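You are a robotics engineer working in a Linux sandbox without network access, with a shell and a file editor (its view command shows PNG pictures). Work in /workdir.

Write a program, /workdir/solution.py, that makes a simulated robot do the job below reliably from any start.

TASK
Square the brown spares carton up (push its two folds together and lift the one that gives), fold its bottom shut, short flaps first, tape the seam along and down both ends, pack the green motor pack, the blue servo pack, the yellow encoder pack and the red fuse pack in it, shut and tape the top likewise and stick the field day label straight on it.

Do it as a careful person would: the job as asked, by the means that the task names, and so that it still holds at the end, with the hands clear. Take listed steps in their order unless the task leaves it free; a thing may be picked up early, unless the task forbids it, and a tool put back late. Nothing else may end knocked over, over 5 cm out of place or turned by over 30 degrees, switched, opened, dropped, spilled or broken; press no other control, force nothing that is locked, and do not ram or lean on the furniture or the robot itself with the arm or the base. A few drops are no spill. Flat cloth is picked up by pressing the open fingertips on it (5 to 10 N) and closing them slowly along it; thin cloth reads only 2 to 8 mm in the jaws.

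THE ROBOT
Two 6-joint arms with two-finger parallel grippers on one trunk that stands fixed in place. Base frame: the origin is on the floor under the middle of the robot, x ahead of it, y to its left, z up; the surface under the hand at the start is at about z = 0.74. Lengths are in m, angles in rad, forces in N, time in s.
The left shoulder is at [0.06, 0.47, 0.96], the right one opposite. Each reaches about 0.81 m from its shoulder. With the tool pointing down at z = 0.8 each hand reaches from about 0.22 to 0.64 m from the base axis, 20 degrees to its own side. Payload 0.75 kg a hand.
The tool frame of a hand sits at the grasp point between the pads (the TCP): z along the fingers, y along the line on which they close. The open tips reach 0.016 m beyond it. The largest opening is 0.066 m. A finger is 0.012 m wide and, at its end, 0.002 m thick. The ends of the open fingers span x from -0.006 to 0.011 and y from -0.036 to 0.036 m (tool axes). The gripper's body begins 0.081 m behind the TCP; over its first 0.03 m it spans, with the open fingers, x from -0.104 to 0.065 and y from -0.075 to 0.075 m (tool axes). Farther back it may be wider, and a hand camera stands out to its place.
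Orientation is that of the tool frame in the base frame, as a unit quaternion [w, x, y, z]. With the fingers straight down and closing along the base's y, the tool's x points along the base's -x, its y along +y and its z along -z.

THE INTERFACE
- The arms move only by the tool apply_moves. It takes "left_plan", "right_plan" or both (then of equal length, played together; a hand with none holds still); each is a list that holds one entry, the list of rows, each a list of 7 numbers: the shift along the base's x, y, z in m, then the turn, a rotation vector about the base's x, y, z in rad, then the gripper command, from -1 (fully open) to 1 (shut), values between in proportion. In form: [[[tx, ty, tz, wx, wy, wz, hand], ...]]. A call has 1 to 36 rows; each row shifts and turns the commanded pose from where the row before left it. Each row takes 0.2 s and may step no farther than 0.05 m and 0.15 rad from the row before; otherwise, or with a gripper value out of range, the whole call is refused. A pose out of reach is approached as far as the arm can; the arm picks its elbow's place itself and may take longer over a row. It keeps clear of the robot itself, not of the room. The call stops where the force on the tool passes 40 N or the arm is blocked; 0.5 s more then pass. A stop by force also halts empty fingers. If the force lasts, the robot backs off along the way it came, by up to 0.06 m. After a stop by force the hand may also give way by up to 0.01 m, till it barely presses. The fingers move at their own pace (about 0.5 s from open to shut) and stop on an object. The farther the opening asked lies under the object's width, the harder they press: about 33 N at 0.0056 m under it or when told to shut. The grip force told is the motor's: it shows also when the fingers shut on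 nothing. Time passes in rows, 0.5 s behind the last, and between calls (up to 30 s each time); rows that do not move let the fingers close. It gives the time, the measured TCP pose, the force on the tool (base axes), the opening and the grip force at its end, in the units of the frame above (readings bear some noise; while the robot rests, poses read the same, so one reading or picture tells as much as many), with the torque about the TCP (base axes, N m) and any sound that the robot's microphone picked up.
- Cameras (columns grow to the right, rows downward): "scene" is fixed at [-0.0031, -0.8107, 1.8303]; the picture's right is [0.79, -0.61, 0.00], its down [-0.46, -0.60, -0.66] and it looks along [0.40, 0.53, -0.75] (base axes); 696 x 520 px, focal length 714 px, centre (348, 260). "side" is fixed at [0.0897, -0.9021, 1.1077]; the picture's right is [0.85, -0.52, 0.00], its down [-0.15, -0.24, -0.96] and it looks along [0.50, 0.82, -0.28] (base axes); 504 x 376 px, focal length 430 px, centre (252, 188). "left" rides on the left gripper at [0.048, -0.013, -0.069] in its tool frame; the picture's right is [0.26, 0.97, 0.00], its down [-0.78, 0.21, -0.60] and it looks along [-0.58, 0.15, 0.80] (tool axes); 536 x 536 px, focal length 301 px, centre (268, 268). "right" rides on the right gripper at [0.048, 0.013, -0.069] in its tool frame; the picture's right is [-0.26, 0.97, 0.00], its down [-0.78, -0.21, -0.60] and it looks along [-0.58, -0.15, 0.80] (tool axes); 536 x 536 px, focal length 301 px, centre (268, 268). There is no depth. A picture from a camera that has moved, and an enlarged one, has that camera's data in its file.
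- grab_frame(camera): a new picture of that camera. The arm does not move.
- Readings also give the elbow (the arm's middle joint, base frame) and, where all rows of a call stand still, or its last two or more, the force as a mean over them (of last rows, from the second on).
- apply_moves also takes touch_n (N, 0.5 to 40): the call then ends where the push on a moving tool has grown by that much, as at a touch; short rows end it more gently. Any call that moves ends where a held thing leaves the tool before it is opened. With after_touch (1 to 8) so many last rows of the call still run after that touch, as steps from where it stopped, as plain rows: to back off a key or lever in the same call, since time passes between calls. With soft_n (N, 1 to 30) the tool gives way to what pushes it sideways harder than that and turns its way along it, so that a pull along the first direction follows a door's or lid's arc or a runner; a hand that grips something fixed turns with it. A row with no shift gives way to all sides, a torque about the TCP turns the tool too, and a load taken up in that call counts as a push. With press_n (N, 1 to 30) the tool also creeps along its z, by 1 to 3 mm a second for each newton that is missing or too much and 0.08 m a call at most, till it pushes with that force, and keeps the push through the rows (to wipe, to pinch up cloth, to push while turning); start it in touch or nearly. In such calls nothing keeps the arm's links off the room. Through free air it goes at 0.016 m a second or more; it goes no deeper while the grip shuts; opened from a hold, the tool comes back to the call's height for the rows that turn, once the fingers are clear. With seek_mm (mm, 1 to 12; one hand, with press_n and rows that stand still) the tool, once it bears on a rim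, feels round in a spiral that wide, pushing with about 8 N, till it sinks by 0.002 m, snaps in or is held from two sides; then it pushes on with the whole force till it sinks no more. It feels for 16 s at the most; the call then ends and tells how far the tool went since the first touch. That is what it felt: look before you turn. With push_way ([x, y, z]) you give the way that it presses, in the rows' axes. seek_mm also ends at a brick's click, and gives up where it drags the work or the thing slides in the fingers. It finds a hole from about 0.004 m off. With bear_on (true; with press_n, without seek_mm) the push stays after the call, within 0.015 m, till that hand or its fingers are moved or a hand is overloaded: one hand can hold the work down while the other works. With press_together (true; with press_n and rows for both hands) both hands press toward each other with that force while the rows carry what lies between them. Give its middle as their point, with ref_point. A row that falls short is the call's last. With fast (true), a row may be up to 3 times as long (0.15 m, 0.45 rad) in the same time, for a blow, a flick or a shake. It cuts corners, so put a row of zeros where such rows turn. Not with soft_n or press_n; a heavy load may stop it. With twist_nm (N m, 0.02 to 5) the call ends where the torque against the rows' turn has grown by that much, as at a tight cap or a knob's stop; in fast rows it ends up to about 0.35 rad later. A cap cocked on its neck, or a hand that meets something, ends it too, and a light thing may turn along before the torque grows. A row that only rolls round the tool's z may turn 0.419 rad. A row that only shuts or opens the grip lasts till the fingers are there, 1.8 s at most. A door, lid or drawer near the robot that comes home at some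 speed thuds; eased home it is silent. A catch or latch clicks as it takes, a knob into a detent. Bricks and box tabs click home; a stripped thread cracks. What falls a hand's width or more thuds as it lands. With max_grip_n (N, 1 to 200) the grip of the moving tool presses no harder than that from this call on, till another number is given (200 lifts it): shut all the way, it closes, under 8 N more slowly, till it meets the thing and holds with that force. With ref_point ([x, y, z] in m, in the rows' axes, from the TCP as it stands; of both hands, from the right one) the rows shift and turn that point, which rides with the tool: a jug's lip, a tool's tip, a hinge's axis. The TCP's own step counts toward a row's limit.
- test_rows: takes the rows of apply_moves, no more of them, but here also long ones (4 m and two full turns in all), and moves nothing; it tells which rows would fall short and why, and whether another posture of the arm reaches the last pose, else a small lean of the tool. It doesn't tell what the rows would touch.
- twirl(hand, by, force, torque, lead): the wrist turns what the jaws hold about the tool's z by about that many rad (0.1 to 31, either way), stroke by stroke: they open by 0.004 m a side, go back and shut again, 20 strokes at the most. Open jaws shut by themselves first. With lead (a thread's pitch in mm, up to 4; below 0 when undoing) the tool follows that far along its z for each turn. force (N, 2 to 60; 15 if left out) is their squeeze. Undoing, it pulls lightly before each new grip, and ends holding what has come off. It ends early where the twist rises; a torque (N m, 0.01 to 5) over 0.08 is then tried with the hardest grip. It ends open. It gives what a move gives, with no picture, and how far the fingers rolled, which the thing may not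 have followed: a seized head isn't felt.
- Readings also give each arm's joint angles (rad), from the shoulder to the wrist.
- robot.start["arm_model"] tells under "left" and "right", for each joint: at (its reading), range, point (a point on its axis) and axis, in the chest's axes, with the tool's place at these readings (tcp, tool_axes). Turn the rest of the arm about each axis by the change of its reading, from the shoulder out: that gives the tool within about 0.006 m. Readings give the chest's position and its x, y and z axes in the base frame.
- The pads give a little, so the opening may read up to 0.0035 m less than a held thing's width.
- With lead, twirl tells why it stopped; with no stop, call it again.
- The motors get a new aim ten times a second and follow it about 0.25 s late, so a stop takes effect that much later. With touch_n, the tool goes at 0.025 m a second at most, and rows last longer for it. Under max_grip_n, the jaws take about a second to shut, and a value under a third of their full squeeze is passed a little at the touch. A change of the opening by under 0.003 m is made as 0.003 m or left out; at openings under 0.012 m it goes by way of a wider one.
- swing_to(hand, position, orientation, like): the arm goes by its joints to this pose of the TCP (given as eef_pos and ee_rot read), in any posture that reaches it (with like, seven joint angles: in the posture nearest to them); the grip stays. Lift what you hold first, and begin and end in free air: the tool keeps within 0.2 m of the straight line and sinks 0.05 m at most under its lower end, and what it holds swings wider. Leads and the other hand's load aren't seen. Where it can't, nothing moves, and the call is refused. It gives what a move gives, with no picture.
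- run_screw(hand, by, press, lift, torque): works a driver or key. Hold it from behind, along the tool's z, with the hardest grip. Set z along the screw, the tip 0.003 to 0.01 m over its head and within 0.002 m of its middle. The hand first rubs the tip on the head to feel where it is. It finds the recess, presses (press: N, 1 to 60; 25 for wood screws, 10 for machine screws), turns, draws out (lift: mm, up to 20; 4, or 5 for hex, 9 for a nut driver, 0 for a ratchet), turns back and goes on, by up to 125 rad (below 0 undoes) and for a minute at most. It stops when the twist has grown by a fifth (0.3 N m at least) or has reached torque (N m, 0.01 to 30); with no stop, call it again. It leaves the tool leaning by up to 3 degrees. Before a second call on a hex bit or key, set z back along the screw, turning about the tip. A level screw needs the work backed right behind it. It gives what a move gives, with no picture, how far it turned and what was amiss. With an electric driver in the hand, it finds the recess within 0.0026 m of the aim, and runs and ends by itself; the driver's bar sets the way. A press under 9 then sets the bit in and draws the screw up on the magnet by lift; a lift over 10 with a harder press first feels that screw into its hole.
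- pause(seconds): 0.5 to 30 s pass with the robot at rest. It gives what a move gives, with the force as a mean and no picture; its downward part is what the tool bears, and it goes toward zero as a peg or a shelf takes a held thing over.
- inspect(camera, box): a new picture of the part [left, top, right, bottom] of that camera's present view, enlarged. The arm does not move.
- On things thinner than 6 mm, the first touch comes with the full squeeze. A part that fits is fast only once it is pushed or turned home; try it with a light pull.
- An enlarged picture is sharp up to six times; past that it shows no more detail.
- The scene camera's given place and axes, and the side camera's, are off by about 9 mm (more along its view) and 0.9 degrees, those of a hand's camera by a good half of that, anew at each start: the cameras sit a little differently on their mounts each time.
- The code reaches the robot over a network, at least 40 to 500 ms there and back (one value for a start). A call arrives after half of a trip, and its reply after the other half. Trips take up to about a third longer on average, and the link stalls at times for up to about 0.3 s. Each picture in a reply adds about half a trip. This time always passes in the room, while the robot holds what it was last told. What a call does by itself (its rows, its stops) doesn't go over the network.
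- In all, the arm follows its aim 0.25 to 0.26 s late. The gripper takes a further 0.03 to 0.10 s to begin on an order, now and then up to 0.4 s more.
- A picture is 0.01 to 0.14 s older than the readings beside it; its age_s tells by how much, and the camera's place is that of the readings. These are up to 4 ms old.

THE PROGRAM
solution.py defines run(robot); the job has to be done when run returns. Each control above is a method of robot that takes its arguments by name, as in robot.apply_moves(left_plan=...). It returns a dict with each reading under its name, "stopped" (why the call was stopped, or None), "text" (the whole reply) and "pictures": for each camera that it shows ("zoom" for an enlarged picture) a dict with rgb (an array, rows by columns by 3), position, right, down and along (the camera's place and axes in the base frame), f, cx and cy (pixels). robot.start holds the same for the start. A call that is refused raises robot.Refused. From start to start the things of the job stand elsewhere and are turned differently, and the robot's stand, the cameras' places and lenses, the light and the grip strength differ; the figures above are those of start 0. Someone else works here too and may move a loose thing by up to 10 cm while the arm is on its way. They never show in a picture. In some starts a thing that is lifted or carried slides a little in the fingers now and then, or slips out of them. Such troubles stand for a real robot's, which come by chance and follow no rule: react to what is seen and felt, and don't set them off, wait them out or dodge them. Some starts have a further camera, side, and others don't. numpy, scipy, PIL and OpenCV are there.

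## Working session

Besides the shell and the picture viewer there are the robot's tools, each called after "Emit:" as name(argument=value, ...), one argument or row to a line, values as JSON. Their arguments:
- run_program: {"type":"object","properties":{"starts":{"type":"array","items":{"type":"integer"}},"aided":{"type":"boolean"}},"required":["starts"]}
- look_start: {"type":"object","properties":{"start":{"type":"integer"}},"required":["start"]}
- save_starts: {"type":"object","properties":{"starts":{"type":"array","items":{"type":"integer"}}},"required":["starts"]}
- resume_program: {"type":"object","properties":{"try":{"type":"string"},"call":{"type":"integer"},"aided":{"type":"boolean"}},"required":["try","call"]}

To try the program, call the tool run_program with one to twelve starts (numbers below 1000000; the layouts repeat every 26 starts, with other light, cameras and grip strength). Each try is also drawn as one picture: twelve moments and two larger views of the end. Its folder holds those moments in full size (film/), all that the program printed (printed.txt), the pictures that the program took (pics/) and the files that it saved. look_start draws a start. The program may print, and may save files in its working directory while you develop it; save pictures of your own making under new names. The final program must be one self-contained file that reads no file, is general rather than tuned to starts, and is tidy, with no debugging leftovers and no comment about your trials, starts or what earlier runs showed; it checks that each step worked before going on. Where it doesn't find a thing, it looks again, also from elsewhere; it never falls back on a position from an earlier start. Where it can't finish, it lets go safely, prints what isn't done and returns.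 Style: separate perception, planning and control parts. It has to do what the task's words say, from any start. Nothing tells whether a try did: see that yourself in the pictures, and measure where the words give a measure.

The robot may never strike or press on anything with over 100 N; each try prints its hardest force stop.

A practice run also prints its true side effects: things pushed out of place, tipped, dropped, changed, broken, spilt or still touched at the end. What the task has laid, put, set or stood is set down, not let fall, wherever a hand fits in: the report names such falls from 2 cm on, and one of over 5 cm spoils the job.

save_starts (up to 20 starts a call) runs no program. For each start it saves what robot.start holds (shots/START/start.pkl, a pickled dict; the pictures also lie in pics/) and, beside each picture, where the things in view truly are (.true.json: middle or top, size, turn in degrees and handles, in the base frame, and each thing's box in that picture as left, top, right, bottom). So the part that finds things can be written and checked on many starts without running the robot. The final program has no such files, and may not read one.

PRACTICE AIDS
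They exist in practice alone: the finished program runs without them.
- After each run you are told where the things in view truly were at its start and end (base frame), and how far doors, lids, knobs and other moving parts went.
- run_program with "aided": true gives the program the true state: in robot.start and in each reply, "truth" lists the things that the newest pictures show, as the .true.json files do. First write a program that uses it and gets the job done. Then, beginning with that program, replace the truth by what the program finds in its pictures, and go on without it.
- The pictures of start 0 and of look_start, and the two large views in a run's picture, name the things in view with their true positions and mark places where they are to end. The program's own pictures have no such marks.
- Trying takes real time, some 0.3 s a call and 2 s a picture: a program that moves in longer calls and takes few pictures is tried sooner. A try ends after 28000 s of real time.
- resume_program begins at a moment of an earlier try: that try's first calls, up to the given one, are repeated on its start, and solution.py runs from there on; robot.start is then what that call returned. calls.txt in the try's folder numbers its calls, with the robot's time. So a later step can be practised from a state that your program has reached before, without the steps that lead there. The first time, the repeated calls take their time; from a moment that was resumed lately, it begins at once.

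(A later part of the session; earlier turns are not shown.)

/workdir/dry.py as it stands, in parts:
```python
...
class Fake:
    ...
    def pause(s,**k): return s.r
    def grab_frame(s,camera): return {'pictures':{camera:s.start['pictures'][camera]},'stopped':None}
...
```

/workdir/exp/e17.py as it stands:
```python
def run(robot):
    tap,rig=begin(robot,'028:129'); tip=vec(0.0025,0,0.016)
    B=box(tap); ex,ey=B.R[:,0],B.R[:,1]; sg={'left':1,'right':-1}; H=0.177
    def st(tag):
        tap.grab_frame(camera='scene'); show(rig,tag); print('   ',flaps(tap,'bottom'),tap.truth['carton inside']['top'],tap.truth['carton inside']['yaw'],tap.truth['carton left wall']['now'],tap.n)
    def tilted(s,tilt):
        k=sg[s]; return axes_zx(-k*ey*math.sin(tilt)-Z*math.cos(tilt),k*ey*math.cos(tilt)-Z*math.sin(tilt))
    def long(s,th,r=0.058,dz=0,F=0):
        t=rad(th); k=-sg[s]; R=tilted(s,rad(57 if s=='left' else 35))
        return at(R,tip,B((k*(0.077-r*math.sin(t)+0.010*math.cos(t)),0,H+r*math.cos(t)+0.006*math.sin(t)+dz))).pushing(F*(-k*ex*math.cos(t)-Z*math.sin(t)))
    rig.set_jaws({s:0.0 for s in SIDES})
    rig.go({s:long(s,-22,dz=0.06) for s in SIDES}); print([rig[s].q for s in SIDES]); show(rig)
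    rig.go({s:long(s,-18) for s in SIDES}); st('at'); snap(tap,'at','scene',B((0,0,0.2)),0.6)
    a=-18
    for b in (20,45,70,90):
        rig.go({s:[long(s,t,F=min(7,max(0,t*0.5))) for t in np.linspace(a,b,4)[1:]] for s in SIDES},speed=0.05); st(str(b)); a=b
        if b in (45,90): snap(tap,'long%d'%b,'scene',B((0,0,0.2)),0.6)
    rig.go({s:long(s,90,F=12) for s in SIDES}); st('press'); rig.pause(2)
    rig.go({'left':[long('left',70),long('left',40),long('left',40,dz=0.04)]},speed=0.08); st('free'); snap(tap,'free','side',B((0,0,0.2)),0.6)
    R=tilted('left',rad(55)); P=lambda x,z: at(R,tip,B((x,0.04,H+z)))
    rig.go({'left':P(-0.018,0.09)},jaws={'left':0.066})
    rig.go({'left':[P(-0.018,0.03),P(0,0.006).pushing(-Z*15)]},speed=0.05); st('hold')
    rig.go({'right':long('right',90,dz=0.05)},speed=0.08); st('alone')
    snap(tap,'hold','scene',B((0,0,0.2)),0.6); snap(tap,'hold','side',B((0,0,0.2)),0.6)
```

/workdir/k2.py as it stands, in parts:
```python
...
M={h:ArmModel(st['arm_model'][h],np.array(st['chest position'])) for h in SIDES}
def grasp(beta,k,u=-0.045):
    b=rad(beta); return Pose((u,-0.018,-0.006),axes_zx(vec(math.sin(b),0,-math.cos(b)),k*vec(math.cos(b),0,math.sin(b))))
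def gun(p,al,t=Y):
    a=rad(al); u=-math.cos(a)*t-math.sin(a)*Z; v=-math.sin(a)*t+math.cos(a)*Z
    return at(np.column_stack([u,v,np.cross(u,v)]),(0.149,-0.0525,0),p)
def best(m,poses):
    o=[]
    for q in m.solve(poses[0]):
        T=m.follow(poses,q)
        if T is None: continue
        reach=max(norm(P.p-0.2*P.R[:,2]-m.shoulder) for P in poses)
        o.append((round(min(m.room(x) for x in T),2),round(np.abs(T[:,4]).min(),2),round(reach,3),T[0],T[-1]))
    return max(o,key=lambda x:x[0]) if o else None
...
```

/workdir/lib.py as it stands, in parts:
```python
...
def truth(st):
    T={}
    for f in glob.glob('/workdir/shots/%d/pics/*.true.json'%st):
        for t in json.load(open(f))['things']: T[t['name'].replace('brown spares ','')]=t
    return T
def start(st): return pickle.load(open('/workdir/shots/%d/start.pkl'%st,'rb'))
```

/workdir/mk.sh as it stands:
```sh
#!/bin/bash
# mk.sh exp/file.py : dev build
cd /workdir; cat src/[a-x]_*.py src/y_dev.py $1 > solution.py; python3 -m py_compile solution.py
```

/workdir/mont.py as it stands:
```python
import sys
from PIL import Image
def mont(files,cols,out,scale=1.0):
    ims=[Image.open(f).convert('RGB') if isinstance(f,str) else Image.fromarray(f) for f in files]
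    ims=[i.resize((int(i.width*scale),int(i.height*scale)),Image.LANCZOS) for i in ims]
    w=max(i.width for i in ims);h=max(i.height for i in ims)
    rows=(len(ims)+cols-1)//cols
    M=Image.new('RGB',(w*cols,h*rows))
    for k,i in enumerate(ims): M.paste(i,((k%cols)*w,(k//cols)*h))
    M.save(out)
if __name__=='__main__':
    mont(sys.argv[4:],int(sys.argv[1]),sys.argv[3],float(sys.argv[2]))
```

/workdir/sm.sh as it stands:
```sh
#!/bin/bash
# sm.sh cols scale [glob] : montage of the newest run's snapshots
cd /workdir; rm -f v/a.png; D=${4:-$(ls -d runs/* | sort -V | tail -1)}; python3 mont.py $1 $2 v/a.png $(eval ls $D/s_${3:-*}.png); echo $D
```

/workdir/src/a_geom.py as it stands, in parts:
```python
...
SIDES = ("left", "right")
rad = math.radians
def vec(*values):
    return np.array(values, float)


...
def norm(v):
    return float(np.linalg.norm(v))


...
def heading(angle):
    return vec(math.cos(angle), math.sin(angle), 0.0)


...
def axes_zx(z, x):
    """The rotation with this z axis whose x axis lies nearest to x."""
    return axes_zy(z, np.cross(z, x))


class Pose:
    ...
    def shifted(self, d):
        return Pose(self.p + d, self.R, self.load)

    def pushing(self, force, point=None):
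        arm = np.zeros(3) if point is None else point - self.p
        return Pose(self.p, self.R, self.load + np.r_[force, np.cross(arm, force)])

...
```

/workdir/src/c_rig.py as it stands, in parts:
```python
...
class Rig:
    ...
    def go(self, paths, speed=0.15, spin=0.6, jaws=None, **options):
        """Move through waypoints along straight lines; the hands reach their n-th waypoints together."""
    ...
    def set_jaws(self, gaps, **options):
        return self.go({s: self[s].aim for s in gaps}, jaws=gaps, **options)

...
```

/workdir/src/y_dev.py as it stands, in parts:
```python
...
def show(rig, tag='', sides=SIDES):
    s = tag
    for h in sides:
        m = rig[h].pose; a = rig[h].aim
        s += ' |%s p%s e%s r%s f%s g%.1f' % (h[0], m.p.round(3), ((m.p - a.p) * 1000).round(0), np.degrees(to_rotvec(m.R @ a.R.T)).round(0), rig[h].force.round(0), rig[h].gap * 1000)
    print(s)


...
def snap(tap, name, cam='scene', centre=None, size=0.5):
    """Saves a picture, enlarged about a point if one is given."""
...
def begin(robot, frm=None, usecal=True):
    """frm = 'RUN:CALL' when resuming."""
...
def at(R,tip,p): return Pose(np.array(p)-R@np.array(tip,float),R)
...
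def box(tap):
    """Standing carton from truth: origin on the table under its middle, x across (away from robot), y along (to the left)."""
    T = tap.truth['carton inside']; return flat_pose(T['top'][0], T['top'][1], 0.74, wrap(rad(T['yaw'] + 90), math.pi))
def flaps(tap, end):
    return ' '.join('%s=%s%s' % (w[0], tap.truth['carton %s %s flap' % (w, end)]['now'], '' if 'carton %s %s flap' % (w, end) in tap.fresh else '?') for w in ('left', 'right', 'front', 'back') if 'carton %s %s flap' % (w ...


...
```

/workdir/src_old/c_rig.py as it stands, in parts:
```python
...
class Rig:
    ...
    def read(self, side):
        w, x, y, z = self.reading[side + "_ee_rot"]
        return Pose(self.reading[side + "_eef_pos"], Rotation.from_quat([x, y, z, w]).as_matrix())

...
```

Emit:
resume_program(
  try="028_start25",
  call=129,
  aided=true,
)

```text
start 25: the program ran to its end; ended at 226 s after 28 calls; force stops 3, the hardest at 46 N; side effects: sp carton back bottom is still touched; picture: runs/033_start25/film.png
truly, at the start (base frame, m): green motor pack middle [0.439, 0.077, 0.76], turned -136.0 degrees; brown spares carton inside top [0.475, -0.175, 0.818], turned -90.0 degrees; blue servo pack middle [0.533, 0.196, 0.757], turned -100.0 degrees; yellow encoder pack middle [0.448, 0.231, 0.759], turned -25.0 degrees; red fuse pack middle [0.541, 0.092, 0.752], turned -51.0 degrees; field day label middle [0.625, 0.07, 0.815], turned -90.0 degrees; brown spares carton left bottom flap middle [0.435, -0.14, 0.748], turned to 0.0 degrees (shut 90.0, open 0.0); brown spares carton front bottom flap middle [0.431, -0.175, 0.742], turned to 0.0 degrees (shut 90.0, open 0.0); brown spares carton left wall middle [0.52, -0.14, 0.748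], turned to 2.0 degrees (shut 90.0, open 0.0); brown spares carton back bottom flap middle [0.431, -0.325, 0.751], turned to 0.0 degrees (shut 90.0, open 0.0); brown spares carton right bottom flap middle [0.435, -0.36, 0.744], turned to -0.0 degrees (shut 90.0, open 0.0); brown spares carton back wall middle [0.52, -0.325, 0.751], turned to 178.0 degrees (shut 90.0, open 0.0); brown spares carton left top flap middle [0.605, -0.14, 0.748], turned to 0.0 degrees (shut 90.0, open 0.0); brown spares carton front top flap middle [0.609, -0.175, 0.742], turned to 0.0 degrees (shut 90.0, open 0.0); brown spares carton right wall middle [0.52, -0.36, 0.744], turned to 2.0 degrees (shut 90.0, open 0.0)
truly, at the end (base frame, m): brown spares carton middle [0.334, -0.129, 0.866], turned -123.0 degrees; green motor pack middle [0.42, 0.34, 0.76], turned -177.0 degrees; brown spares carton inside top [0.398, -0.172, 0.911], turned -123.0 degrees; blue servo pack middle [0.498, 0.378, 0.774], turned -173.0 degrees; yellow encoder pack middle [0.402, 0.409, 0.759], turned 1.0 degrees; red fuse pack middle [0.516, 0.284, 0.752], turned 6.0 degrees; field day label middle [0.625, 0.07, 0.815], turned -90.0 degrees; brown spares carton back bottom flap middle [0.461, -0.212, 0.955], turned to 2.3 degrees (shut 90.0, open 0.0); brown spares carton left bottom flap middle [0.441, -0.106, 0.931], turned to 62.7 degrees (shut 90.0, open 0.0); brown spares carton front bottom flap middle [0.334, -0.13, 0.955], turned to 0.4 degrees (shut 90.0, open 0.0); brown spares carton back wall middle [0.463, -0.213, 0.866], turned to 89.7 degrees (shut 90.0, open 0.0); brown spares carton right bottom flap middle [0.356, -0.235, 0.926], turned to 69.7 degrees (shut 90.0, open 0.0); brown spares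 carton left wall middle [0.46, -0.078, 0.866], turned to 90.3 degrees (shut 90.0, open 0.0); brown spares carton right wall middle [0.337, -0.265, 0.866], turned to 90.3 degrees (shut 90.0, open 0.0); brown spares carton back top flap middle [0.462, -0.213, 0.778], turned to 1.1 degrees (shut 90.0, open 0.0); brown spares carton left top flap middle [0.46, -0.078, 0.782], turned to -0.0 degrees (shut 90.0, open 0.0)
truly, parts that move: brown spares carton left bottom flap turns from 90 (shut) to 0 (open) degrees: 0 at the start, 0 to 63.1 on the way, 62.7 at the end; brown spares carton front bottom flap turns from 90 (shut) to 0 (open) degrees: 0 at the start, -1.5 to 6.8 on the way, 0.4 at the end; brown spares carton left wall turns from 90 (shut) to 0 (open) degrees: 2 at the start, 2 to 90.7 on the way, 90.3 at the end; brown spares carton back bottom flap turns from 90 (shut) to 0 (open) degrees: 0 at the start, 0 to 5.2 on the way, 2.3 at the end; brown spares carton right bottom flap turns from 90 (shut) to 0 (open) degrees: -0 at the start, -0 to 72.5 on the way, 69.7 at the end; brown spares carton back wall turns from 90 (shut) to 0 (open) degrees: 178 at the start, 89.3 to 178 on the way, 89.7 at the end; brown spares carton left top flap turns from 90 (shut) to 0 (open) degrees: 0 at the start, 0 to 0 on the way, -0 at the end; brown spares carton front top flap turns from 90 (shut) to 0 (open) degrees: 0 at the start, -1.7 to 1.5 on the way, 0.5 at the end
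[array([ 1.0413,  0.5661,  1.1324,  0.7914,  0.7098, -1.0089]), array([ 0.3917,  0.4901,  1.043 ,  0.5566,  1.3544, -1.1756])]
 |l p[ 0.307 -0.136  1.033] e[-2. -1. -6.] r[ 0. -0. -0.] f[ 4. -7. -0.] g0.0 |r p[ 0.522 -0.168  1.044] e[-1. -3.  1.] r[-0.  0. -0.] f[-4. -3. -1.] g0.0
at |l p[ 0.312 -0.136  0.982] e[-0. -1.  1.] r[ 0. -0. -0.] f[ 0. -1.  2.] g0.0 |r p[ 0.52  -0.164  0.988] e[0. 0. 3.] r[ 0. -0. -0.] f[ 0. -0.  2.] g0.0
    l=62.8 r=72.5 f=-1.5 b=1.1 [0.416, -0.152, 0.911] -93.0 87.6 133
20 |l p[ 0.342 -0.14   0.985] e[-8. -4.  1.] r[0. 0. 0.] f[-15.  13.   4.] g0.0 |r p[ 0.497 -0.19   0.988] e[ 15. -27.  -0.] r[-1. -0. -2.] f[18. -6.  6.] g0.0
    l=62.9 r=70.2 f=6.8 b=5.2 [0.412, -0.168, 0.911] -109.0 90.3 136
45 |l p[ 0.347 -0.148  0.986] e[0. 0. 0.] r[0. 0. 0.] f[-2.  3.  0.] g0.0 |r p[ 0.496 -0.212  0.988] e[0. 0. 0.] r[0. 0. 0.] f[-1. -0.  2.] g0.0
    l=63.1 r=70.1 f=6.2 b=5.0 [0.413, -0.183, 0.911] -115.0 90.3 138
70 |l p[ 0.348 -0.153  0.986] e[0. 0. 0.] r[0. 0. 0.] f[ 1. -2.  0.] g0.0 |r p[ 0.495 -0.218  0.989] e[0. 0. 0.] r[0. 0. 0.] f[-4. -2. -2.] g0.0
    l=62.9 r=70.1 f=5.9 b=4.8 [0.412, -0.188, 0.911] -116.0 90.4 141
90 |l p[ 0.347 -0.158  0.984] e[0. 0. 0.] r[0. 0. 0.] f[ 1. -2.  2.] g0.0 |r p[ 0.5   -0.223  0.988] e[0. 0. 0.] r[0. 0. 0.] f[-2. -2.  0.] g0.0
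    l=62.9 r=70.1 f=5.4 b=3.6 [0.414, -0.192, 0.911] -118.0 90.7 143
press |l p[ 0.341 -0.16   0.967] e[0. 0. 0.] r[0. 0. 0.] f[ 0. -0.  1.] g0.0 |r p[ 0.498 -0.224  0.982] e[0. 0. 0.] r[0. 0. 0.] f[ 0. -1.  0.] g0.0
    l=62.9 r=70.1 f=6.3 b=5.0 [0.411, -0.191, 0.911] -118.0 90.3 146
free |l p[ 0.371 -0.14   1.036] e[ 1. -2. 20.] r[-1. -0.  0.] f[ 2. -3. -1.] g0.0 |r p[ 0.497 -0.223  0.983] e[-1.  1.  1.] r[-0.  0.  0.] f[-1. -0. -0.] g0.0
    l=62.5 r=69.7 f=0.9 b=0.7 [0.397, -0.171, 0.911] -123.0 89.0 149
hold |l p[ 0.417 -0.101  0.999] e[-1. -1. 64.] r[-5.  4.  3.] f[-8.  8. 37.] g65.9 |r p[ 0.497 -0.223  0.983] e[-1.  1.  1.] r[-0.  0.  0.] f[-1.  0.  0.] g0.0
    l=62.6 r=69.7 f=6.6 b=0.7 [0.399, -0.172, 0.911] -123.0 90.3 153
alone |l p[ 0.418 -0.101  0.999] e[-1. -1. 65.] r[-5.  4.  3.] f[ 1. -1.  0.] g65.9 |r p[ 0.483 -0.205  0.995] e[0. 0. 0.] r[0. 0. 0.] f[ 2. -0.  2.] g0.0
    l=62.7 r=69.7 f=0.4 b=2.3 [0.398, -0.172, 0.911] -123.0 90.3 155
```

```bash
cd /workdir; ./sm.sh 3 0.8
```

```text
runs/033_start25
```

View /workdir/v/a.png

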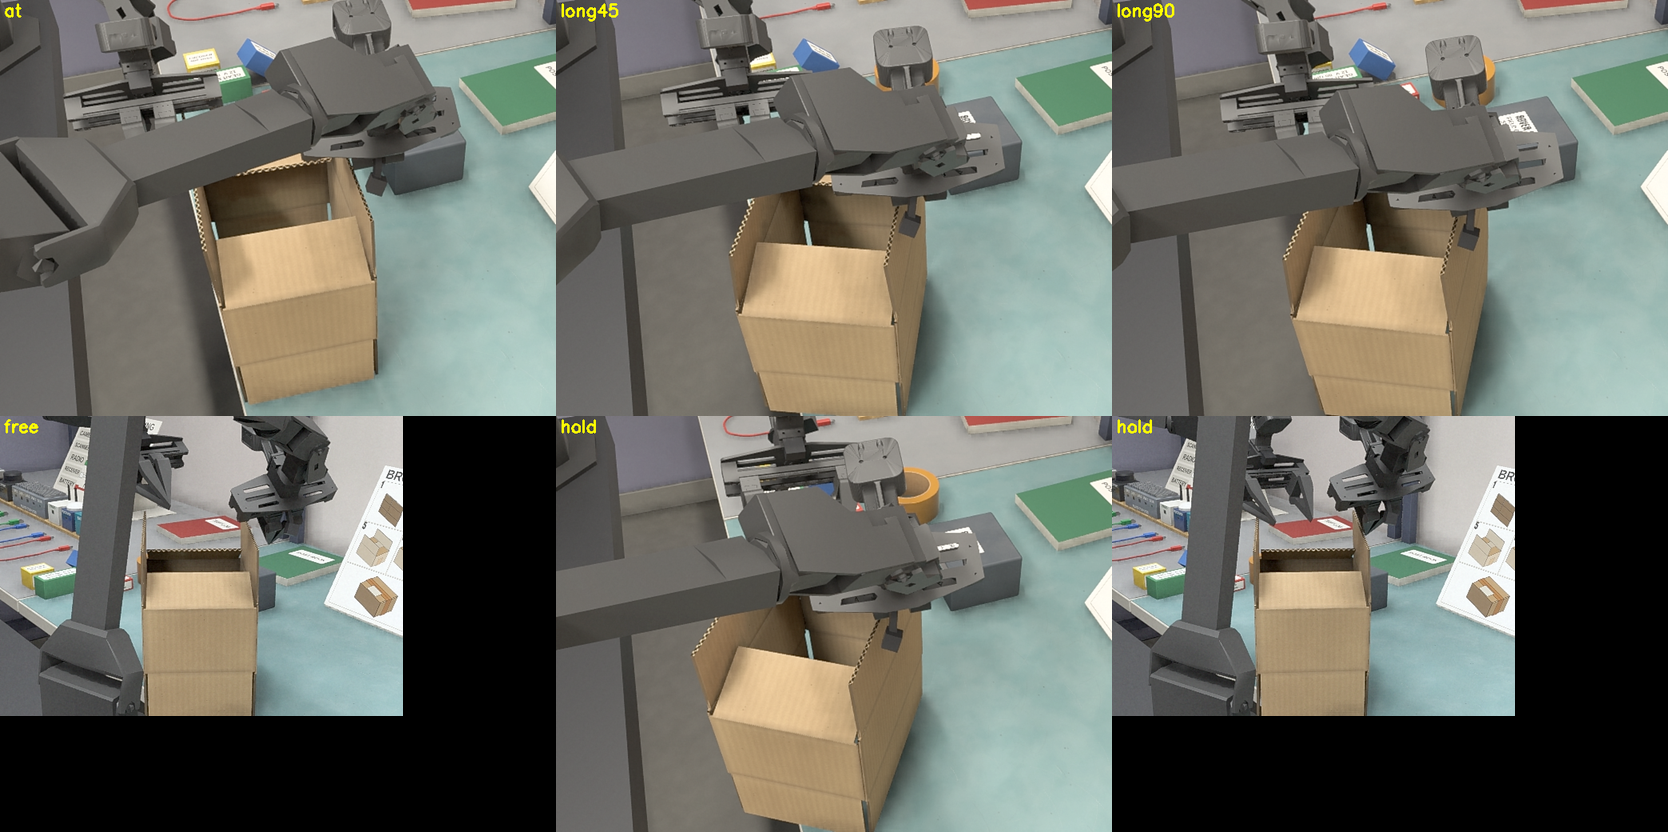

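```bash
cd /workdir; cat > exp/e22.py <<'E'
def run(robot):
    tap,rig=begin(robot,'028:129'); tip=vec(0.0025,0,0.016)
    B=box(tap); ex,ey=B.R[:,0],B.R[:,1]; sg={'left':1,'right':-1}; H=0.173
    def st(tag):
        tap.grab_frame(camera='scene'); show(rig,tag); print('   ',flaps(tap,'bottom'),tap.truth['carton inside']['top'],tap.truth['carton inside']['yaw'],tap.truth['carton left wall']['now'],tap.n)
    def short(s,th,r=0.036,dz=0,F=0):
        t=rad(th); k=sg[s]; tilt=rad(33 if k>0 else 28)
        R=axes_zx(-k*ey*math.sin(tilt)-Z*math.cos(tilt),k*ey*math.cos(tilt)-Z*math.sin(tilt))
        return at(R,tip,B((0,k*(0.112-r*math.sin(t)+0.006*math.cos(t)),H+r*math.cos(t)+0.004*math.sin(t)+dz))).pushing(F*(-k*ey*math.cos(t)-Z*math.sin(t)))
    rig.go({s:short(s,55) for s in SIDES},jaws={s:0.02 for s in SIDES}); st('at')
    for top,hold in ((125,10),(150,3),(150,15)):
        rig.go({s:[short(s,t,F=8*min(1,(t-55)/50)) for t in np.linspace(55,top,6)[1:]] for s in SIDES},speed=0.04); st(str(top))
        rig.pause(hold); snap(tap,'short','side',B((0,0,0.22)),0.4)
        rig.go({s:[short(s,100),short(s,55)] for s in SIDES},speed=0.08); st('free')
    rig.pause(10); st('10s')
E
./mk.sh exp/e22.py; python3 dry.py 028:129
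```

```text
dry ok, t=214
```

Emit:
resume_program(
  try="028_start25",
  call=129,
  aided=true,
)

```text
start 25: the program ran to its end; ended at 256 s after 22 calls; force stops 0; side effects: none; picture: runs/034_start25/film.png
truly, at the start (base frame, m): green motor pack middle [0.439, 0.077, 0.76], turned -136.0 degrees; brown spares carton inside top [0.475, -0.175, 0.818], turned -90.0 degrees; blue servo pack middle [0.533, 0.196, 0.757], turned -100.0 degrees; yellow encoder pack middle [0.448, 0.231, 0.759], turned -25.0 degrees; red fuse pack middle [0.541, 0.092, 0.752], turned -51.0 degrees; field day label middle [0.625, 0.07, 0.815], turned -90.0 degrees; brown spares carton left bottom flap middle [0.435, -0.14, 0.748], turned to 0.0 degrees (shut 90.0, open 0.0); brown spares carton front bottom flap middle [0.431, -0.175, 0.742], turned to 0.0 degrees (shut 90.0, open 0.0); brown spares carton left wall middle [0.52, -0.14, 0.748], turned to 2.0 degrees (shut 90.0, open 0.0); brown spares carton back bottom flap middle [0.431, -0.325, 0.751], turned to 0.0 degrees (shut 90.0, open 0.0); brown spares carton right bottom flap middle [0.435, -0.36, 0.744], turned to -0.0 degrees (shut 90.0, open 0.0); brown spares carton back wall middle [0.52, -0.325, 0.751], turned to 178.0 degrees (shut 90.0, open 0.0); brown spares carton left top flap middle [0.605, -0.14, 0.748], turned to 0.0 degrees (shut 90.0, open 0.0); brown spares carton front top flap middle [0.609, -0.175, 0.742], turned to 0.0 degrees (shut 90.0, open 0.0); brown spares carton right wall middle [0.52, -0.36, 0.744], turned to 2.0 degrees (shut 90.0, open 0.0)
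truly, at the end (base frame, m): brown spares carton middle [0.332, -0.144, 0.866], turned -92.0 degrees; green motor pack middle [0.42, 0.34, 0.76], turned -177.0 degrees; brown spares carton inside top [0.409, -0.146, 0.911], turned -92.0 degrees; blue servo pack middle [0.498, 0.378, 0.774], turned -173.0 degrees; yellow encoder pack middle [0.402, 0.409, 0.759], turned 1.0 degrees; red fuse pack middle [0.516, 0.284, 0.752], turned 6.0 degrees; field day label middle [0.625, 0.07, 0.815], turned -90.0 degrees; brown spares carton left bottom flap middle [0.41, -0.073, 0.918], turned to 83.2 degrees (shut 90.0, open 0.0); brown spares carton right bottom flap middle [0.407, -0.221, 0.916], turned to 85.2 degrees (shut 90.0, open 0.0); brown spares carton left wall middle [0.412, -0.035, 0.866], turned to 89.1 degrees (shut 90.0, open 0.0); brown spares carton right wall middle [0.406, -0.259, 0.866], turned to 89.1 degrees (shut 90.0, open 0.0); brown spares carton back bottom flap middle [0.485, -0.15, 0.955], turned to 0.8 degrees (shut 90.0, open 0.0); brown spares carton front bottom flap middle [0.332, -0.144, 0.955], turned to -0.7 degrees (shut 90.0, open 0.0); brown spares carton back wall middle [0.486, -0.15, 0.866], turned to 90.9 degrees (shut 90.0, open 0.0); brown spares carton left top flap middle [0.412, -0.035, 0.782], turned to -0.0 degrees (shut 90.0, open 0.0); brown spares carton right top flap middle [0.406, -0.259, 0.782], turned to -0.0 degrees (shut 90.0, open 0.0)
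truly, parts that move: brown spares carton left bottom flap turns from 90 (shut) to 0 (open) degrees: 0 at the start, 0 to 137.7 on the way, 83.2 at the end; brown spares carton front bottom flap turns from 90 (shut) to 0 (open) degrees: 0 at the start, -1.5 to 4 on the way, -0.7 at the end; brown spares carton left wall turns from 90 (shut) to 0 (open) degrees: 2 at the start, 2 to 89.6 on the way, 89.1 at the end; brown spares carton back bottom flap turns from 90 (shut) to 0 (open) degrees: 0 at the start, 0 to 1.1 on the way, 0.8 at the end; brown spares carton right bottom flap turns from 90 (shut) to 0 (open) degrees: -0 at the start, -0 to 141.7 on the way, 85.2 at the end; brown spares carton back wall turns from 90 (shut) to 0 (open) degrees: 178 at the start, 90.4 to 178 on the way, 90.9 at the end; brown spares carton left top flap turns from 90 (shut) to 0 (open) degrees: 0 at the start, 0 to 0 on the way, -0 at the end; brown spares carton front top flap turns from 90 (shut) to 0 (open) degrees: 0 at the start, 0 to 0 on the way, 0 at the end
at |l p[ 0.422 -0.059  0.948] e[ 1.  0. -4.] r[ 0.  0. -0.] f[ 6. -7. -0.] g19.9 |r p[ 0.412 -0.245  0.953] e[ 1. -2.  0.] r[-0. -0. -0.] f[ 1. -1.  2.] g19.9
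    l=62.8 r=72.5 f=-1.5 b=1.1 [0.416, -0.152, 0.911] -93.0 87.6 131
125 |l p[ 0.415 -0.066  0.907] e[-6.  0. -3.] r[ 1. -0. -2.] f[  4. -13.   8.] g20.2 |r p[ 0.416 -0.24   0.92 ] e[ 4. -4.  9.] r[ 1.  1. -3.] f[ 3.  1. 29.] g19.9
    l=137.6 r=120.1 f=4.0 b=1.0 [0.415, -0.152, 0.911] -93.0 87.8 133
free |l p[ 0.421 -0.059  0.947] e[ 1.  0. -5.] r[0. 0. 0.] f[ 7. -8. -1.] g19.9 |r p[ 0.412 -0.244  0.953] e[ 1. -1.  1.] r[-0.  0. -0.] f[-1.  0. -2.] g19.9
    l=83.0 r=72.2 f=1.4 b=1.0 [0.416, -0.151, 0.911] -93.0 88.1 137
150 |l p[ 0.41  -0.064  0.908] e[-11.  -7.   9.] r[-0. -0. -1.] f[  5. -17.  10.] g20.2 |r p[ 0.416 -0.243  0.911] e[ 5.  3. 11.] r[ 1. -1. -1.] f[ 1.  9. 26.] g19.9
    l=136.6 r=141.7 f=-0.7 b=1.0 [0.409, -0.15, 0.911] -93.0 89.0 139
free |l p[ 0.421 -0.059  0.946] e[ 1.  0. -6.] r[ 0.  0. -0.] f[ 4. -4. -1.] g19.9 |r p[ 0.412 -0.243  0.953] e[1. 0. 1.] r[ 0. -0. -0.] f[-1.  1. -3.] g19.9
    l=83.3 r=83.1 f=-0.7 b=0.8 [0.412, -0.147, 0.911] -93.0 89.6 143
150 |l p[ 0.415 -0.063  0.905] e[-6. -6.  7.] r[-1. -0. -0.] f[  7. -21.   7.] g19.9 |r p[ 0.406 -0.234  0.906] e[-5. 12.  7.] r[1. 0. 0.] f[ 1. 12. 20.] g19.9
    l=136.3 r=141.6 f=-0.7 b=0.8 [0.41, -0.146, 0.911] -92.0 89.3 145
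free |l p[ 0.421 -0.06   0.947] e[-0. -0. -5.] r[0. 0. 0.] f[ 6. -8.  1.] g19.9 |r p[ 0.413 -0.244  0.955] e[ 2. -1.  3.] r[-0. -0. -0.] f[ 0. -0. -3.] g19.9
    l=83.4 r=85.2 f=-0.7 b=0.8 [0.409, -0.146, 0.911] -92.0 89.1 149
10s |l p[ 0.42  -0.059  0.948] e[-1.  0. -3.] r[0. 0. 0.] f[ 4. -5.  0.] g19.9 |r p[ 0.414 -0.244  0.958] e[ 3. -1.  6.] r[ 0. -1. -0.] f[-0.  0. -2.] g19.9
    l=83.2 r=85.2 f=-0.7 b=0.8 [0.409, -0.146, 0.911] -92.0 89.1 151
```

```bash
cd /workdir; sed -i "s/028:129/034:151/; s/F=min(7,max(0,t\*0.5))/F=6*min(1,max(0,t\/53))/; s/F=12/F=9/" exp/e17.py; python3 - <<'E'
s=open('/workdir/exp/e17.py').read()
s=s.replace("    rig.set_jaws({s:0.0 for s in SIDES})\n","    rig.go({s:rig[s].aim.shifted(Z*0.09) for s in SIDES},jaws={s:0.0 for s in SIDES})\n")
s=s.replace("        if b in (45,90)","        if b==45 and tap.truth['carton front bottom flap']['now']<25 and not robot.start.get('dry'): return\n        if b in (45,90)")
open('/workdir/exp/e17.py','w').write(s)
E
./mk.sh exp/e17.py; python3 dry.py 034:151
```

```text
Traceback (most recent call last):
  File "/workdir/dry.py", line 48, in <module>
    with contextlib.redirect_stdout(buf if len(sys.argv)<3 else sys.stdout): G['run'](f)
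  File "/workdir/solution.py", line 574, in run
    rig.go({s:rig[s].aim.shifted(Z*0.09) for s in SIDES},jaws={s:0.0 for s in SIDES})
  File "/workdir/solution.py", line 360, in go
    return self.play(steps, **options)
  File "/workdir/solution.py", line 332, in play
    tracks = {s: list(zip(poses, self[s].track(poses))) for s, poses in paths.items()}
  File "/workdir/solution.py", line 281, in track
    raise Trouble("a move of the %s arm is out of reach" % self.side)
<run_path>.Trouble: a move of the left arm is out of reach
```

```bash
cd /workdir; sed -i "s/rig.go({s:rig\[s\].aim.shifted(Z\*0.09) for s in SIDES},jaws/rig.go({s:rig[s].aim.shifted(Z*0.09+ey*sg[s]*0.05) for s in SIDES},jaws/" exp/e17.py; ./mk.sh exp/e17.py; python3 dry.py 034:151
```

```text
dry ok, t=272
```

Emit:
resume_program(
  try="034_start25",
  call=151,
  aided=true,
)

```text
start 25: the program ran to its end; ended at 277 s after 28 calls; force stops 0; side effects: sp carton back bottom is still touched; sp carton front bottom is still touched; picture: runs/035_start25/film.png
truly, at the start (base frame, m): green motor pack middle [0.439, 0.077, 0.76], turned -136.0 degrees; brown spares carton inside top [0.475, -0.175, 0.818], turned -90.0 degrees; blue servo pack middle [0.533, 0.196, 0.757], turned -100.0 degrees; yellow encoder pack middle [0.448, 0.231, 0.759], turned -25.0 degrees; red fuse pack middle [0.541, 0.092, 0.752], turned -51.0 degrees; field day label middle [0.625, 0.07, 0.815], turned -90.0 degrees; brown spares carton left bottom flap middle [0.435, -0.14, 0.748], turned to 0.0 degrees (shut 90.0, open 0.0); brown spares carton front bottom flap middle [0.431, -0.175, 0.742], turned to 0.0 degrees (shut 90.0, open 0.0); brown spares carton left wall middle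 [0.52, -0.14, 0.748], turned to 2.0 degrees (shut 90.0, open 0.0); brown spares carton back bottom flap middle [0.431, -0.325, 0.751], turned to 0.0 degrees (shut 90.0, open 0.0); brown spares carton right bottom flap middle [0.435, -0.36, 0.744], turned to -0.0 degrees (shut 90.0, open 0.0); brown spares carton back wall middle [0.52, -0.325, 0.751], turned to 178.0 degrees (shut 90.0, open 0.0); brown spares carton left top flap middle [0.605, -0.14, 0.748], turned to 0.0 degrees (shut 90.0, open 0.0); brown spares carton front top flap middle [0.609, -0.175, 0.742], turned to 0.0 degrees (shut 90.0, open 0.0); brown spares carton right wall middle [0.52, -0.36, 0.744], turned to 2.0 degrees (shut 90.0, open 0.0)
truly, at the end (base frame, m): brown spares carton middle [0.325, -0.133, 0.866], turned -103.0 degrees; green motor pack middle [0.42, 0.34, 0.76], turned -177.0 degrees; brown spares carton inside top [0.399, -0.15, 0.911], turned -103.0 degrees; blue servo pack middle [0.498, 0.378, 0.774], turned -173.0 degrees; yellow encoder pack middle [0.402, 0.409, 0.759], turned 1.0 degrees; red fuse pack middle [0.516, 0.284, 0.752], turned 6.0 degrees; field day label middle [0.625, 0.07, 0.815], turned -90.0 degrees; brown spares carton left bottom flap middle [0.415, -0.08, 0.913], turned to 90.5 degrees (shut 90.0, open 0.0); brown spares carton front bottom flap middle [0.362, -0.142, 0.917], turned to 90.3 degrees (shut 90.0, open 0.0); brown spares carton back bottom flap middle [0.436, -0.162, 0.917], turned to 90.4 degrees (shut 90.0, open 0.0); brown spares carton left wall middle [0.424, -0.043, 0.866], turned to 88.6 degrees (shut 90.0, open 0.0); brown spares carton right bottom flap middle [0.383, -0.224, 0.913], turned to 90.6 degrees (shut 90.0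, open 0.0); brown spares carton back wall middle [0.474, -0.171, 0.866], turned to 91.4 degrees (shut 90.0, open 0.0); brown spares carton left top flap middle [0.424, -0.043, 0.781], turned to -0.0 degrees (shut 90.0, open 0.0); brown spares carton right wall middle [0.374, -0.261, 0.866], turned to 88.6 degrees (shut 90.0, open 0.0); brown spares carton front top flap middle [0.327, -0.134, 0.778], turned to 3.5 degrees (shut 90.0, open 0.0)
truly, parts that move: brown spares carton left bottom flap turns from 90 (shut) to 0 (open) degrees: 0 at the start, 0 to 137.7 on the way, 90.5 at the end; brown spares carton front bottom flap turns from 90 (shut) to 0 (open) degrees: 0 at the start, -1.5 to 90.4 on the way, 90.3 at the end; brown spares carton left wall turns from 90 (shut) to 0 (open) degrees: 2 at the start, 2 to 91.3 on the way, 88.6 at the end; brown spares carton back bottom flap turns from 90 (shut) to 0 (open) degrees: 0 at the start, 0 to 90.4 on the way, 90.4 at the end; brown spares carton right bottom flap turns from 90 (shut) to 0 (open) degrees: -0 at the start, -0 to 141.7 on the way, 90.6 at the end; brown spares carton back wall turns from 90 (shut) to 0 (open) degrees: 178 at the start, 88.7 to 178 on the way, 91.4 at the end; brown spares carton left top flap turns from 90 (shut) to 0 (open) degrees: 0 at the start, 0 to 0 on the way, -0 at the end; brown spares carton front top flap turns from 90 (shut) to 0 (open) degrees: 0 at the start, 0 to 4 on the way, 3.5 at the end
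[array([ 1.0553,  0.5221,  1.1884,  0.7814,  0.6748, -0.9899]), array([ 0.4127,  0.4881,  1.045 ,  0.5596,  1.3504, -1.1736])]
 |l p[ 0.299 -0.131  1.039] e[-2. -0.  0.] r[ 0. -0. -0.] f[ 0. -1.  1.] g0.0 |r p[ 0.516 -0.157  1.045] e[-1. -1.  2.] r[ 0.  0. -0.] f[-5. -3. -2.] g0.0
at |l p[ 0.306 -0.13   0.983] e[1. 0. 1.] r[-0. -0.  0.] f[ 0. -0.  1.] g0.0 |r p[ 0.514 -0.156  0.987] e[0. 0. 2.] r[-0. -0. -0.] f[0. 0. 2.] g0.0
    l=83.2 r=85.2 f=-0.7 b=0.8 [0.409, -0.146, 0.911] -92.0 89.1 155
20 |l p[ 0.338 -0.134  0.985] e[-5. -2.  0.] r[ 0.  0. -0.] f[-7.  8.  1.] g0.0 |r p[ 0.483 -0.166  0.988] e[  8. -10.   0.] r[-0. -0. -1.] f[10.  0.  2.] g0.0
    l=83.5 r=85.1 f=14.3 b=13.1 [0.405, -0.155, 0.911] -102.0 91.3 158
45 |l p[ 0.36  -0.136  0.973] e[-6. -3.  0.] r[-0. -0. -0.] f[-9.  7.  5.] g0.0 |r p[ 0.457 -0.164  0.979] e[ 5. -9.  2.] r[-0.  0. -1.] f[ 8. -1.  6.] g0.0
    l=85.6 r=85.7 f=37.7 b=36.3 [0.402, -0.152, 0.911] -104.0 90.0 160
70 |l p[ 0.388 -0.13   0.947] e[ 5.  3. -7.] r[1. 0. 0.] f[-3.  4.  5.] g0.0 |r p[ 0.434 -0.159  0.954] e[-0. -5. -3.] r[-1.  1.  0.] f[6. 2. 6.] g0.0
    l=89.1 r=88.9 f=79.4 b=70.9 [0.399, -0.151, 0.911] -103.0 89.2 163
90 |l p[ 0.39  -0.134  0.935] e[-1. -0.  1.] r[-0.  0. -0.] f[-2.  3. 12.] g0.0 |r p[ 0.431 -0.159  0.937] e[ 3. -5. -1.] r[-0. -0. -0.] f[ 1. -1. 13.] g0.0
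    l=90.0 r=90.0 f=90.3 b=90.3 [0.399, -0.15, 0.911] -103.0 88.6 165
press |l p[ 0.389 -0.133  0.935] e[-1. -0.  1.] r[-0. -0. -0.] f[ 1. -1. 17.] g0.0 |r p[ 0.431 -0.159  0.937] e[ 4. -5. -1.] r[-0. -0. -0.] f[ 3.  0. 17.] g0.0
    l=90.1 r=90.2 f=90.3 b=90.3 [0.399, -0.15, 0.911] -103.0 88.6 168
free |l p[ 0.361 -0.134  1.011] e[-1. -2. -6.] r[ 0.  1. -0.] f[ 1. -1. -2.] g0.0 |r p[ 0.431 -0.159  0.937] e[ 3. -5. -1.] r[-0.  0. -0.] f[ 2.  0. 19.] g0.0
    l=90.6 r=90.6 f=51.1 b=90.4 [0.399, -0.15, 0.911] -103.0 88.6 171
hold |l p[ 0.406 -0.093  0.935] e[-5.  2.  1.] r[ 1. -0. -1.] f[-2.  3. 24.] g65.9 |r p[ 0.43  -0.159  0.936] e[ 2. -5. -2.] r[-0.  0. -0.] f[ 4.  1. 18.] g0.0
    l=90.6 r=90.6 f=90.3 b=90.4 [0.398, -0.15, 0.911] -103.0 88.6 175
alone |l p[ 0.406 -0.093  0.935] e[-5.  1.  1.] r[ 0. -0. -1.] f[-2.  3. 23.] g65.9 |r p[ 0.429 -0.154  0.988] e[ 1. -1.  0.] r[-0.  0. -0.] f[ 1. -1. -2.] g0.0
    l=90.5 r=90.6 f=90.3 b=90.4 [0.399, -0.15, 0.911] -103.0 88.6 177
```

```bash
cd /workdir; ./sm.sh 3 0.7
```

```text
runs/035_start25
```

View /workdir/v/a.png

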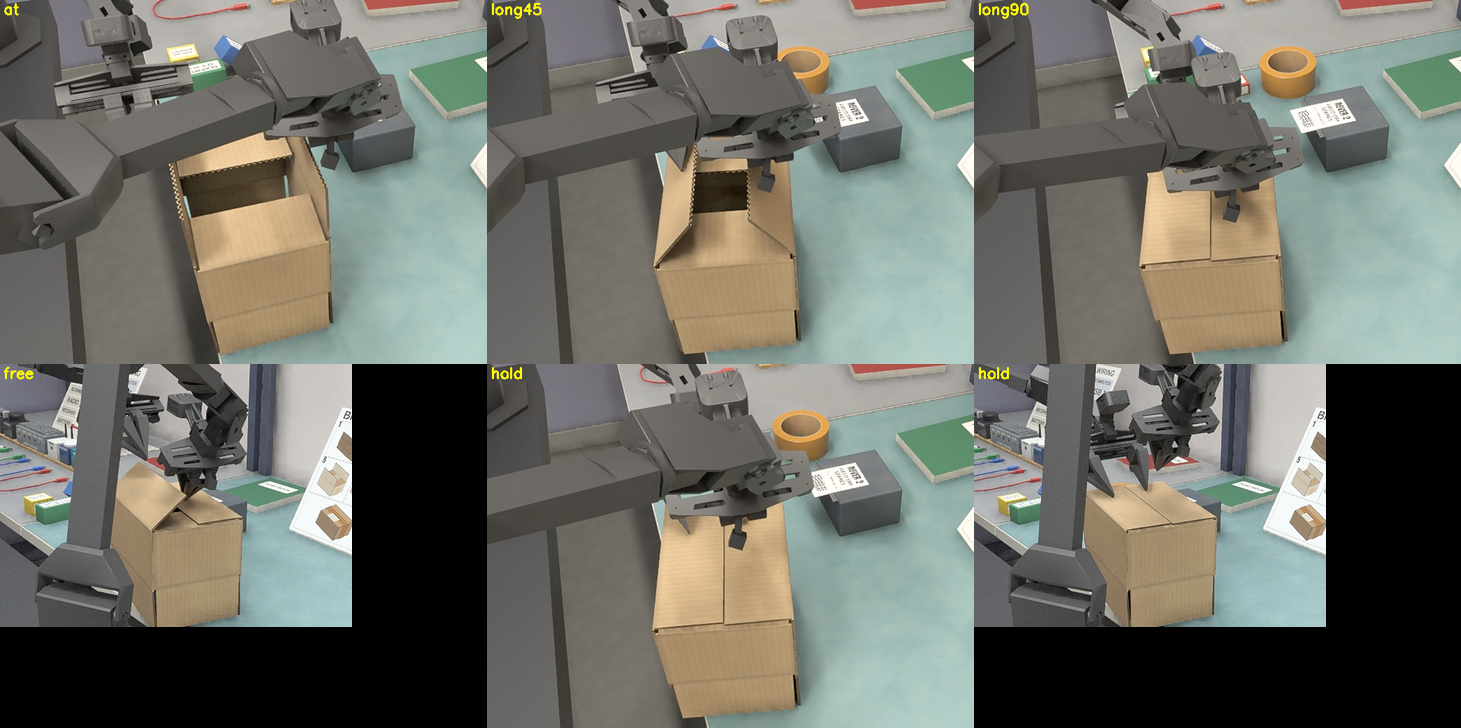

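```bash
cd /workdir; cat > k3.py <<'E'
exec(open('k2.py').read().split("if __name__")[0]); exec(open('lib.py').read())
tip=vec(0.0025,0,0.016)
def lean(az,tau): 
    b=heading(az); return axes_zx(-b*math.sin(tau)-Z*math.cos(tau),b*math.cos(tau)-Z*math.sin(tau))
for k,beta in ((-1,34),(1,34)):
  g=grasp(beta,-0.04,k)
  for top in (0.92,0.847):
    print('k',k,'top',top)
    for xc,yc in ((0.38,-0.06),(0.38,-0.12),(0.43,-0.06),(0.43,-0.12)):
        line='%.2f %.2f '%(xc,yc)
        for ta in (90,105,120,135):
            t=heading(rad(ta)); c=vec(xc,yc,top); w=np.cross(Z,t)
            key=[(-0.14,-0.05,85),(-0.125,0.012,85),(0,0.012,85),(0.125,0.012,85),(0.16,-0.03,105)]
            path=[gun(c+t*(a[0]+(b[0]-a[0])*s)+Z*(a[1]+(b[1]-a[1])*s),a[2]+(b[2]-a[2])*s,t)*g for a,b in zip(key,key[1:]) for s in (0,.25,.5,.75,1)]
            r=best(M['right'],path); L=[at(lean(rad(ta),rad(55)),tip,c+t*0.04),at(lean(rad(ta-35),rad(60)),tip,c+t*0.04-w*0.055)]
            line+=' | t%d R %s L %s'%(ta,'room %.2f q5 %.2f %.3f'%r[:3] if r else '   none                ',' '.join('%.3f'%norm(P.p-0.2*P.R[:,2]-M['left'].shoulder) for P in L))
        print(line)
E
python3 k3.py
```

```text
k -1 top 0.92
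0.38 -0.06  | t90 R    none                 L 0.457 0.592 | t105 R room 0.68 q5 0.62 0.571 L 0.425 0.527 | t120 R room 0.32 q5 0.34 0.527 L 0.412 0.466 | t135 R room -0.76 q5 0.32 0.486 L 0.422 0.415
0.38 -0.12  | t90 R room 0.72 q5 0.89 0.565 L 0.500 0.628 | t105 R room 0.71 q5 0.51 0.522 L 0.472 0.564 | t120 R room 0.04 q5 0.28 0.479 L 0.464 0.505 | t135 R room -0.75 q5 0.26 0.441 L 0.476 0.457
0.43 -0.06  | t90 R    none                 L 0.493 0.633 | t105 R room 0.59 q5 0.55 0.586 L 0.458 0.568 | t120 R room 0.17 q5 0.33 0.541 L 0.440 0.506 | t135 R room -0.64 q5 0.32 0.501 L 0.444 0.452
0.43 -0.12  | t90 R room 0.62 q5 0.78 0.582 L 0.533 0.667 | t105 R room 0.57 q5 0.43 0.537 L 0.502 0.602 | t120 R room -0.85 q5 0.29 0.495 L 0.489 0.542 | t135 R room -0.60 q5 0.28 0.469 L 0.496 0.491
k -1 top 0.847
0.38 -0.06  | t90 R room 0.44 q5 0.89 0.587 L 0.449 0.588 | t105 R room 0.69 q5 0.52 0.540 L 0.416 0.523 | t120 R room 0.60 q5 0.17 0.493 L 0.404 0.461 | t135 R room -1.12 q5 0.13 0.449 L 0.413 0.409
0.38 -0.12  | t90 R room 0.72 q5 0.78 0.534 L 0.493 0.624 | t105 R room 0.80 q5 0.39 0.487 L 0.464 0.559 | t120 R room 0.23 q5 0.04 0.441 L 0.456 0.500 | t135 R room -1.42 q5 0.04 0.399 L 0.469 0.452
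0.43 -0.06  | t90 R room 0.29 q5 0.79 0.603 L 0.486 0.630 | t105 R room 0.63 q5 0.44 0.555 L 0.450 0.564 | t120 R room 0.36 q5 0.13 0.508 L 0.432 0.501 | t135 R room -0.85 q5 0.10 0.466 L 0.436 0.447
0.43 -0.12  | t90 R room 0.65 q5 0.68 0.551 L 0.526 0.664 | t105 R room 0.84 q5 0.31 0.504 L 0.494 0.598 | t120 R room -1.33 q5 0.05 0.458 L 0.481 0.537 | t135 R room -0.86 q5 0.07 0.431 L 0.489 0.486
k 1 top 0.92
0.38 -0.06  | t90 R    none                 L 0.457 0.592 | t105 R room 0.68 q5 0.63 0.571 L 0.425 0.527 | t120 R room 0.90 q5 0.34 0.527 L 0.412 0.466 | t135 R room 1.08 q5 0.32 0.486 L 0.422 0.415
0.38 -0.12  | t90 R room 0.72 q5 0.89 0.565 L 0.500 0.628 | t105 R room 0.93 q5 0.51 0.522 L 0.472 0.564 | t120 R room 1.05 q5 0.28 0.479 L 0.464 0.505 | t135 R room 1.15 q5 0.26 0.441 L 0.476 0.457
0.43 -0.06  | t90 R    none                 L 0.493 0.633 | t105 R room 0.59 q5 0.55 0.586 L 0.458 0.568 | t120 R room 0.84 q5 0.33 0.541 L 0.440 0.506 | t135 R room 1.01 q5 0.32 0.501 L 0.444 0.452
0.43 -0.12  | t90 R room 0.62 q5 0.78 0.582 L 0.533 0.667 | t105 R room 0.86 q5 0.43 0.537 L 0.502 0.602 | t120 R room 1.04 q5 0.29 0.495 L 0.489 0.542 | t135 R room 1.09 q5 0.28 0.469 L 0.496 0.491
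k 1 top 0.847
0.38 -0.06  | t90 R room 0.44 q5 0.89 0.587 L 0.449 0.588 | t105 R room 0.69 q5 0.52 0.540 L 0.416 0.523 | t120 R room 0.88 q5 0.17 0.493 L 0.404 0.461 | t135 R room 1.04 q5 0.13 0.449 L 0.413 0.409
0.38 -0.12  | t90 R room 0.72 q5 0.78 0.534 L 0.493 0.624 | t105 R room 0.80 q5 0.39 0.487 L 0.464 0.559 | t120 R room 0.90 q5 0.04 0.441 L 0.456 0.500 | t135 R room 1.01 q5 0.04 0.399 L 0.469 0.452
0.43 -0.06  | t90 R room 0.29 q5 0.79 0.603 L 0.486 0.630 | t105 R room 0.63 q5 0.44 0.555 L 0.450 0.564 | t120 R room 0.82 q5 0.13 0.508 L 0.432 0.501 | t135 R room 0.93 q5 0.10 0.466 L 0.436 0.447
0.43 -0.12  | t90 R room 0.65 q5 0.68 0.551 L 0.526 0.664 | t105 R room 0.84 q5 0.31 0.504 L 0.494 0.598 | t120 R room 1.01 q5 0.05 0.458 L 0.481 0.537 | t135 R room 1.01 q5 0.07 0.431 L 0.489 0.486
```

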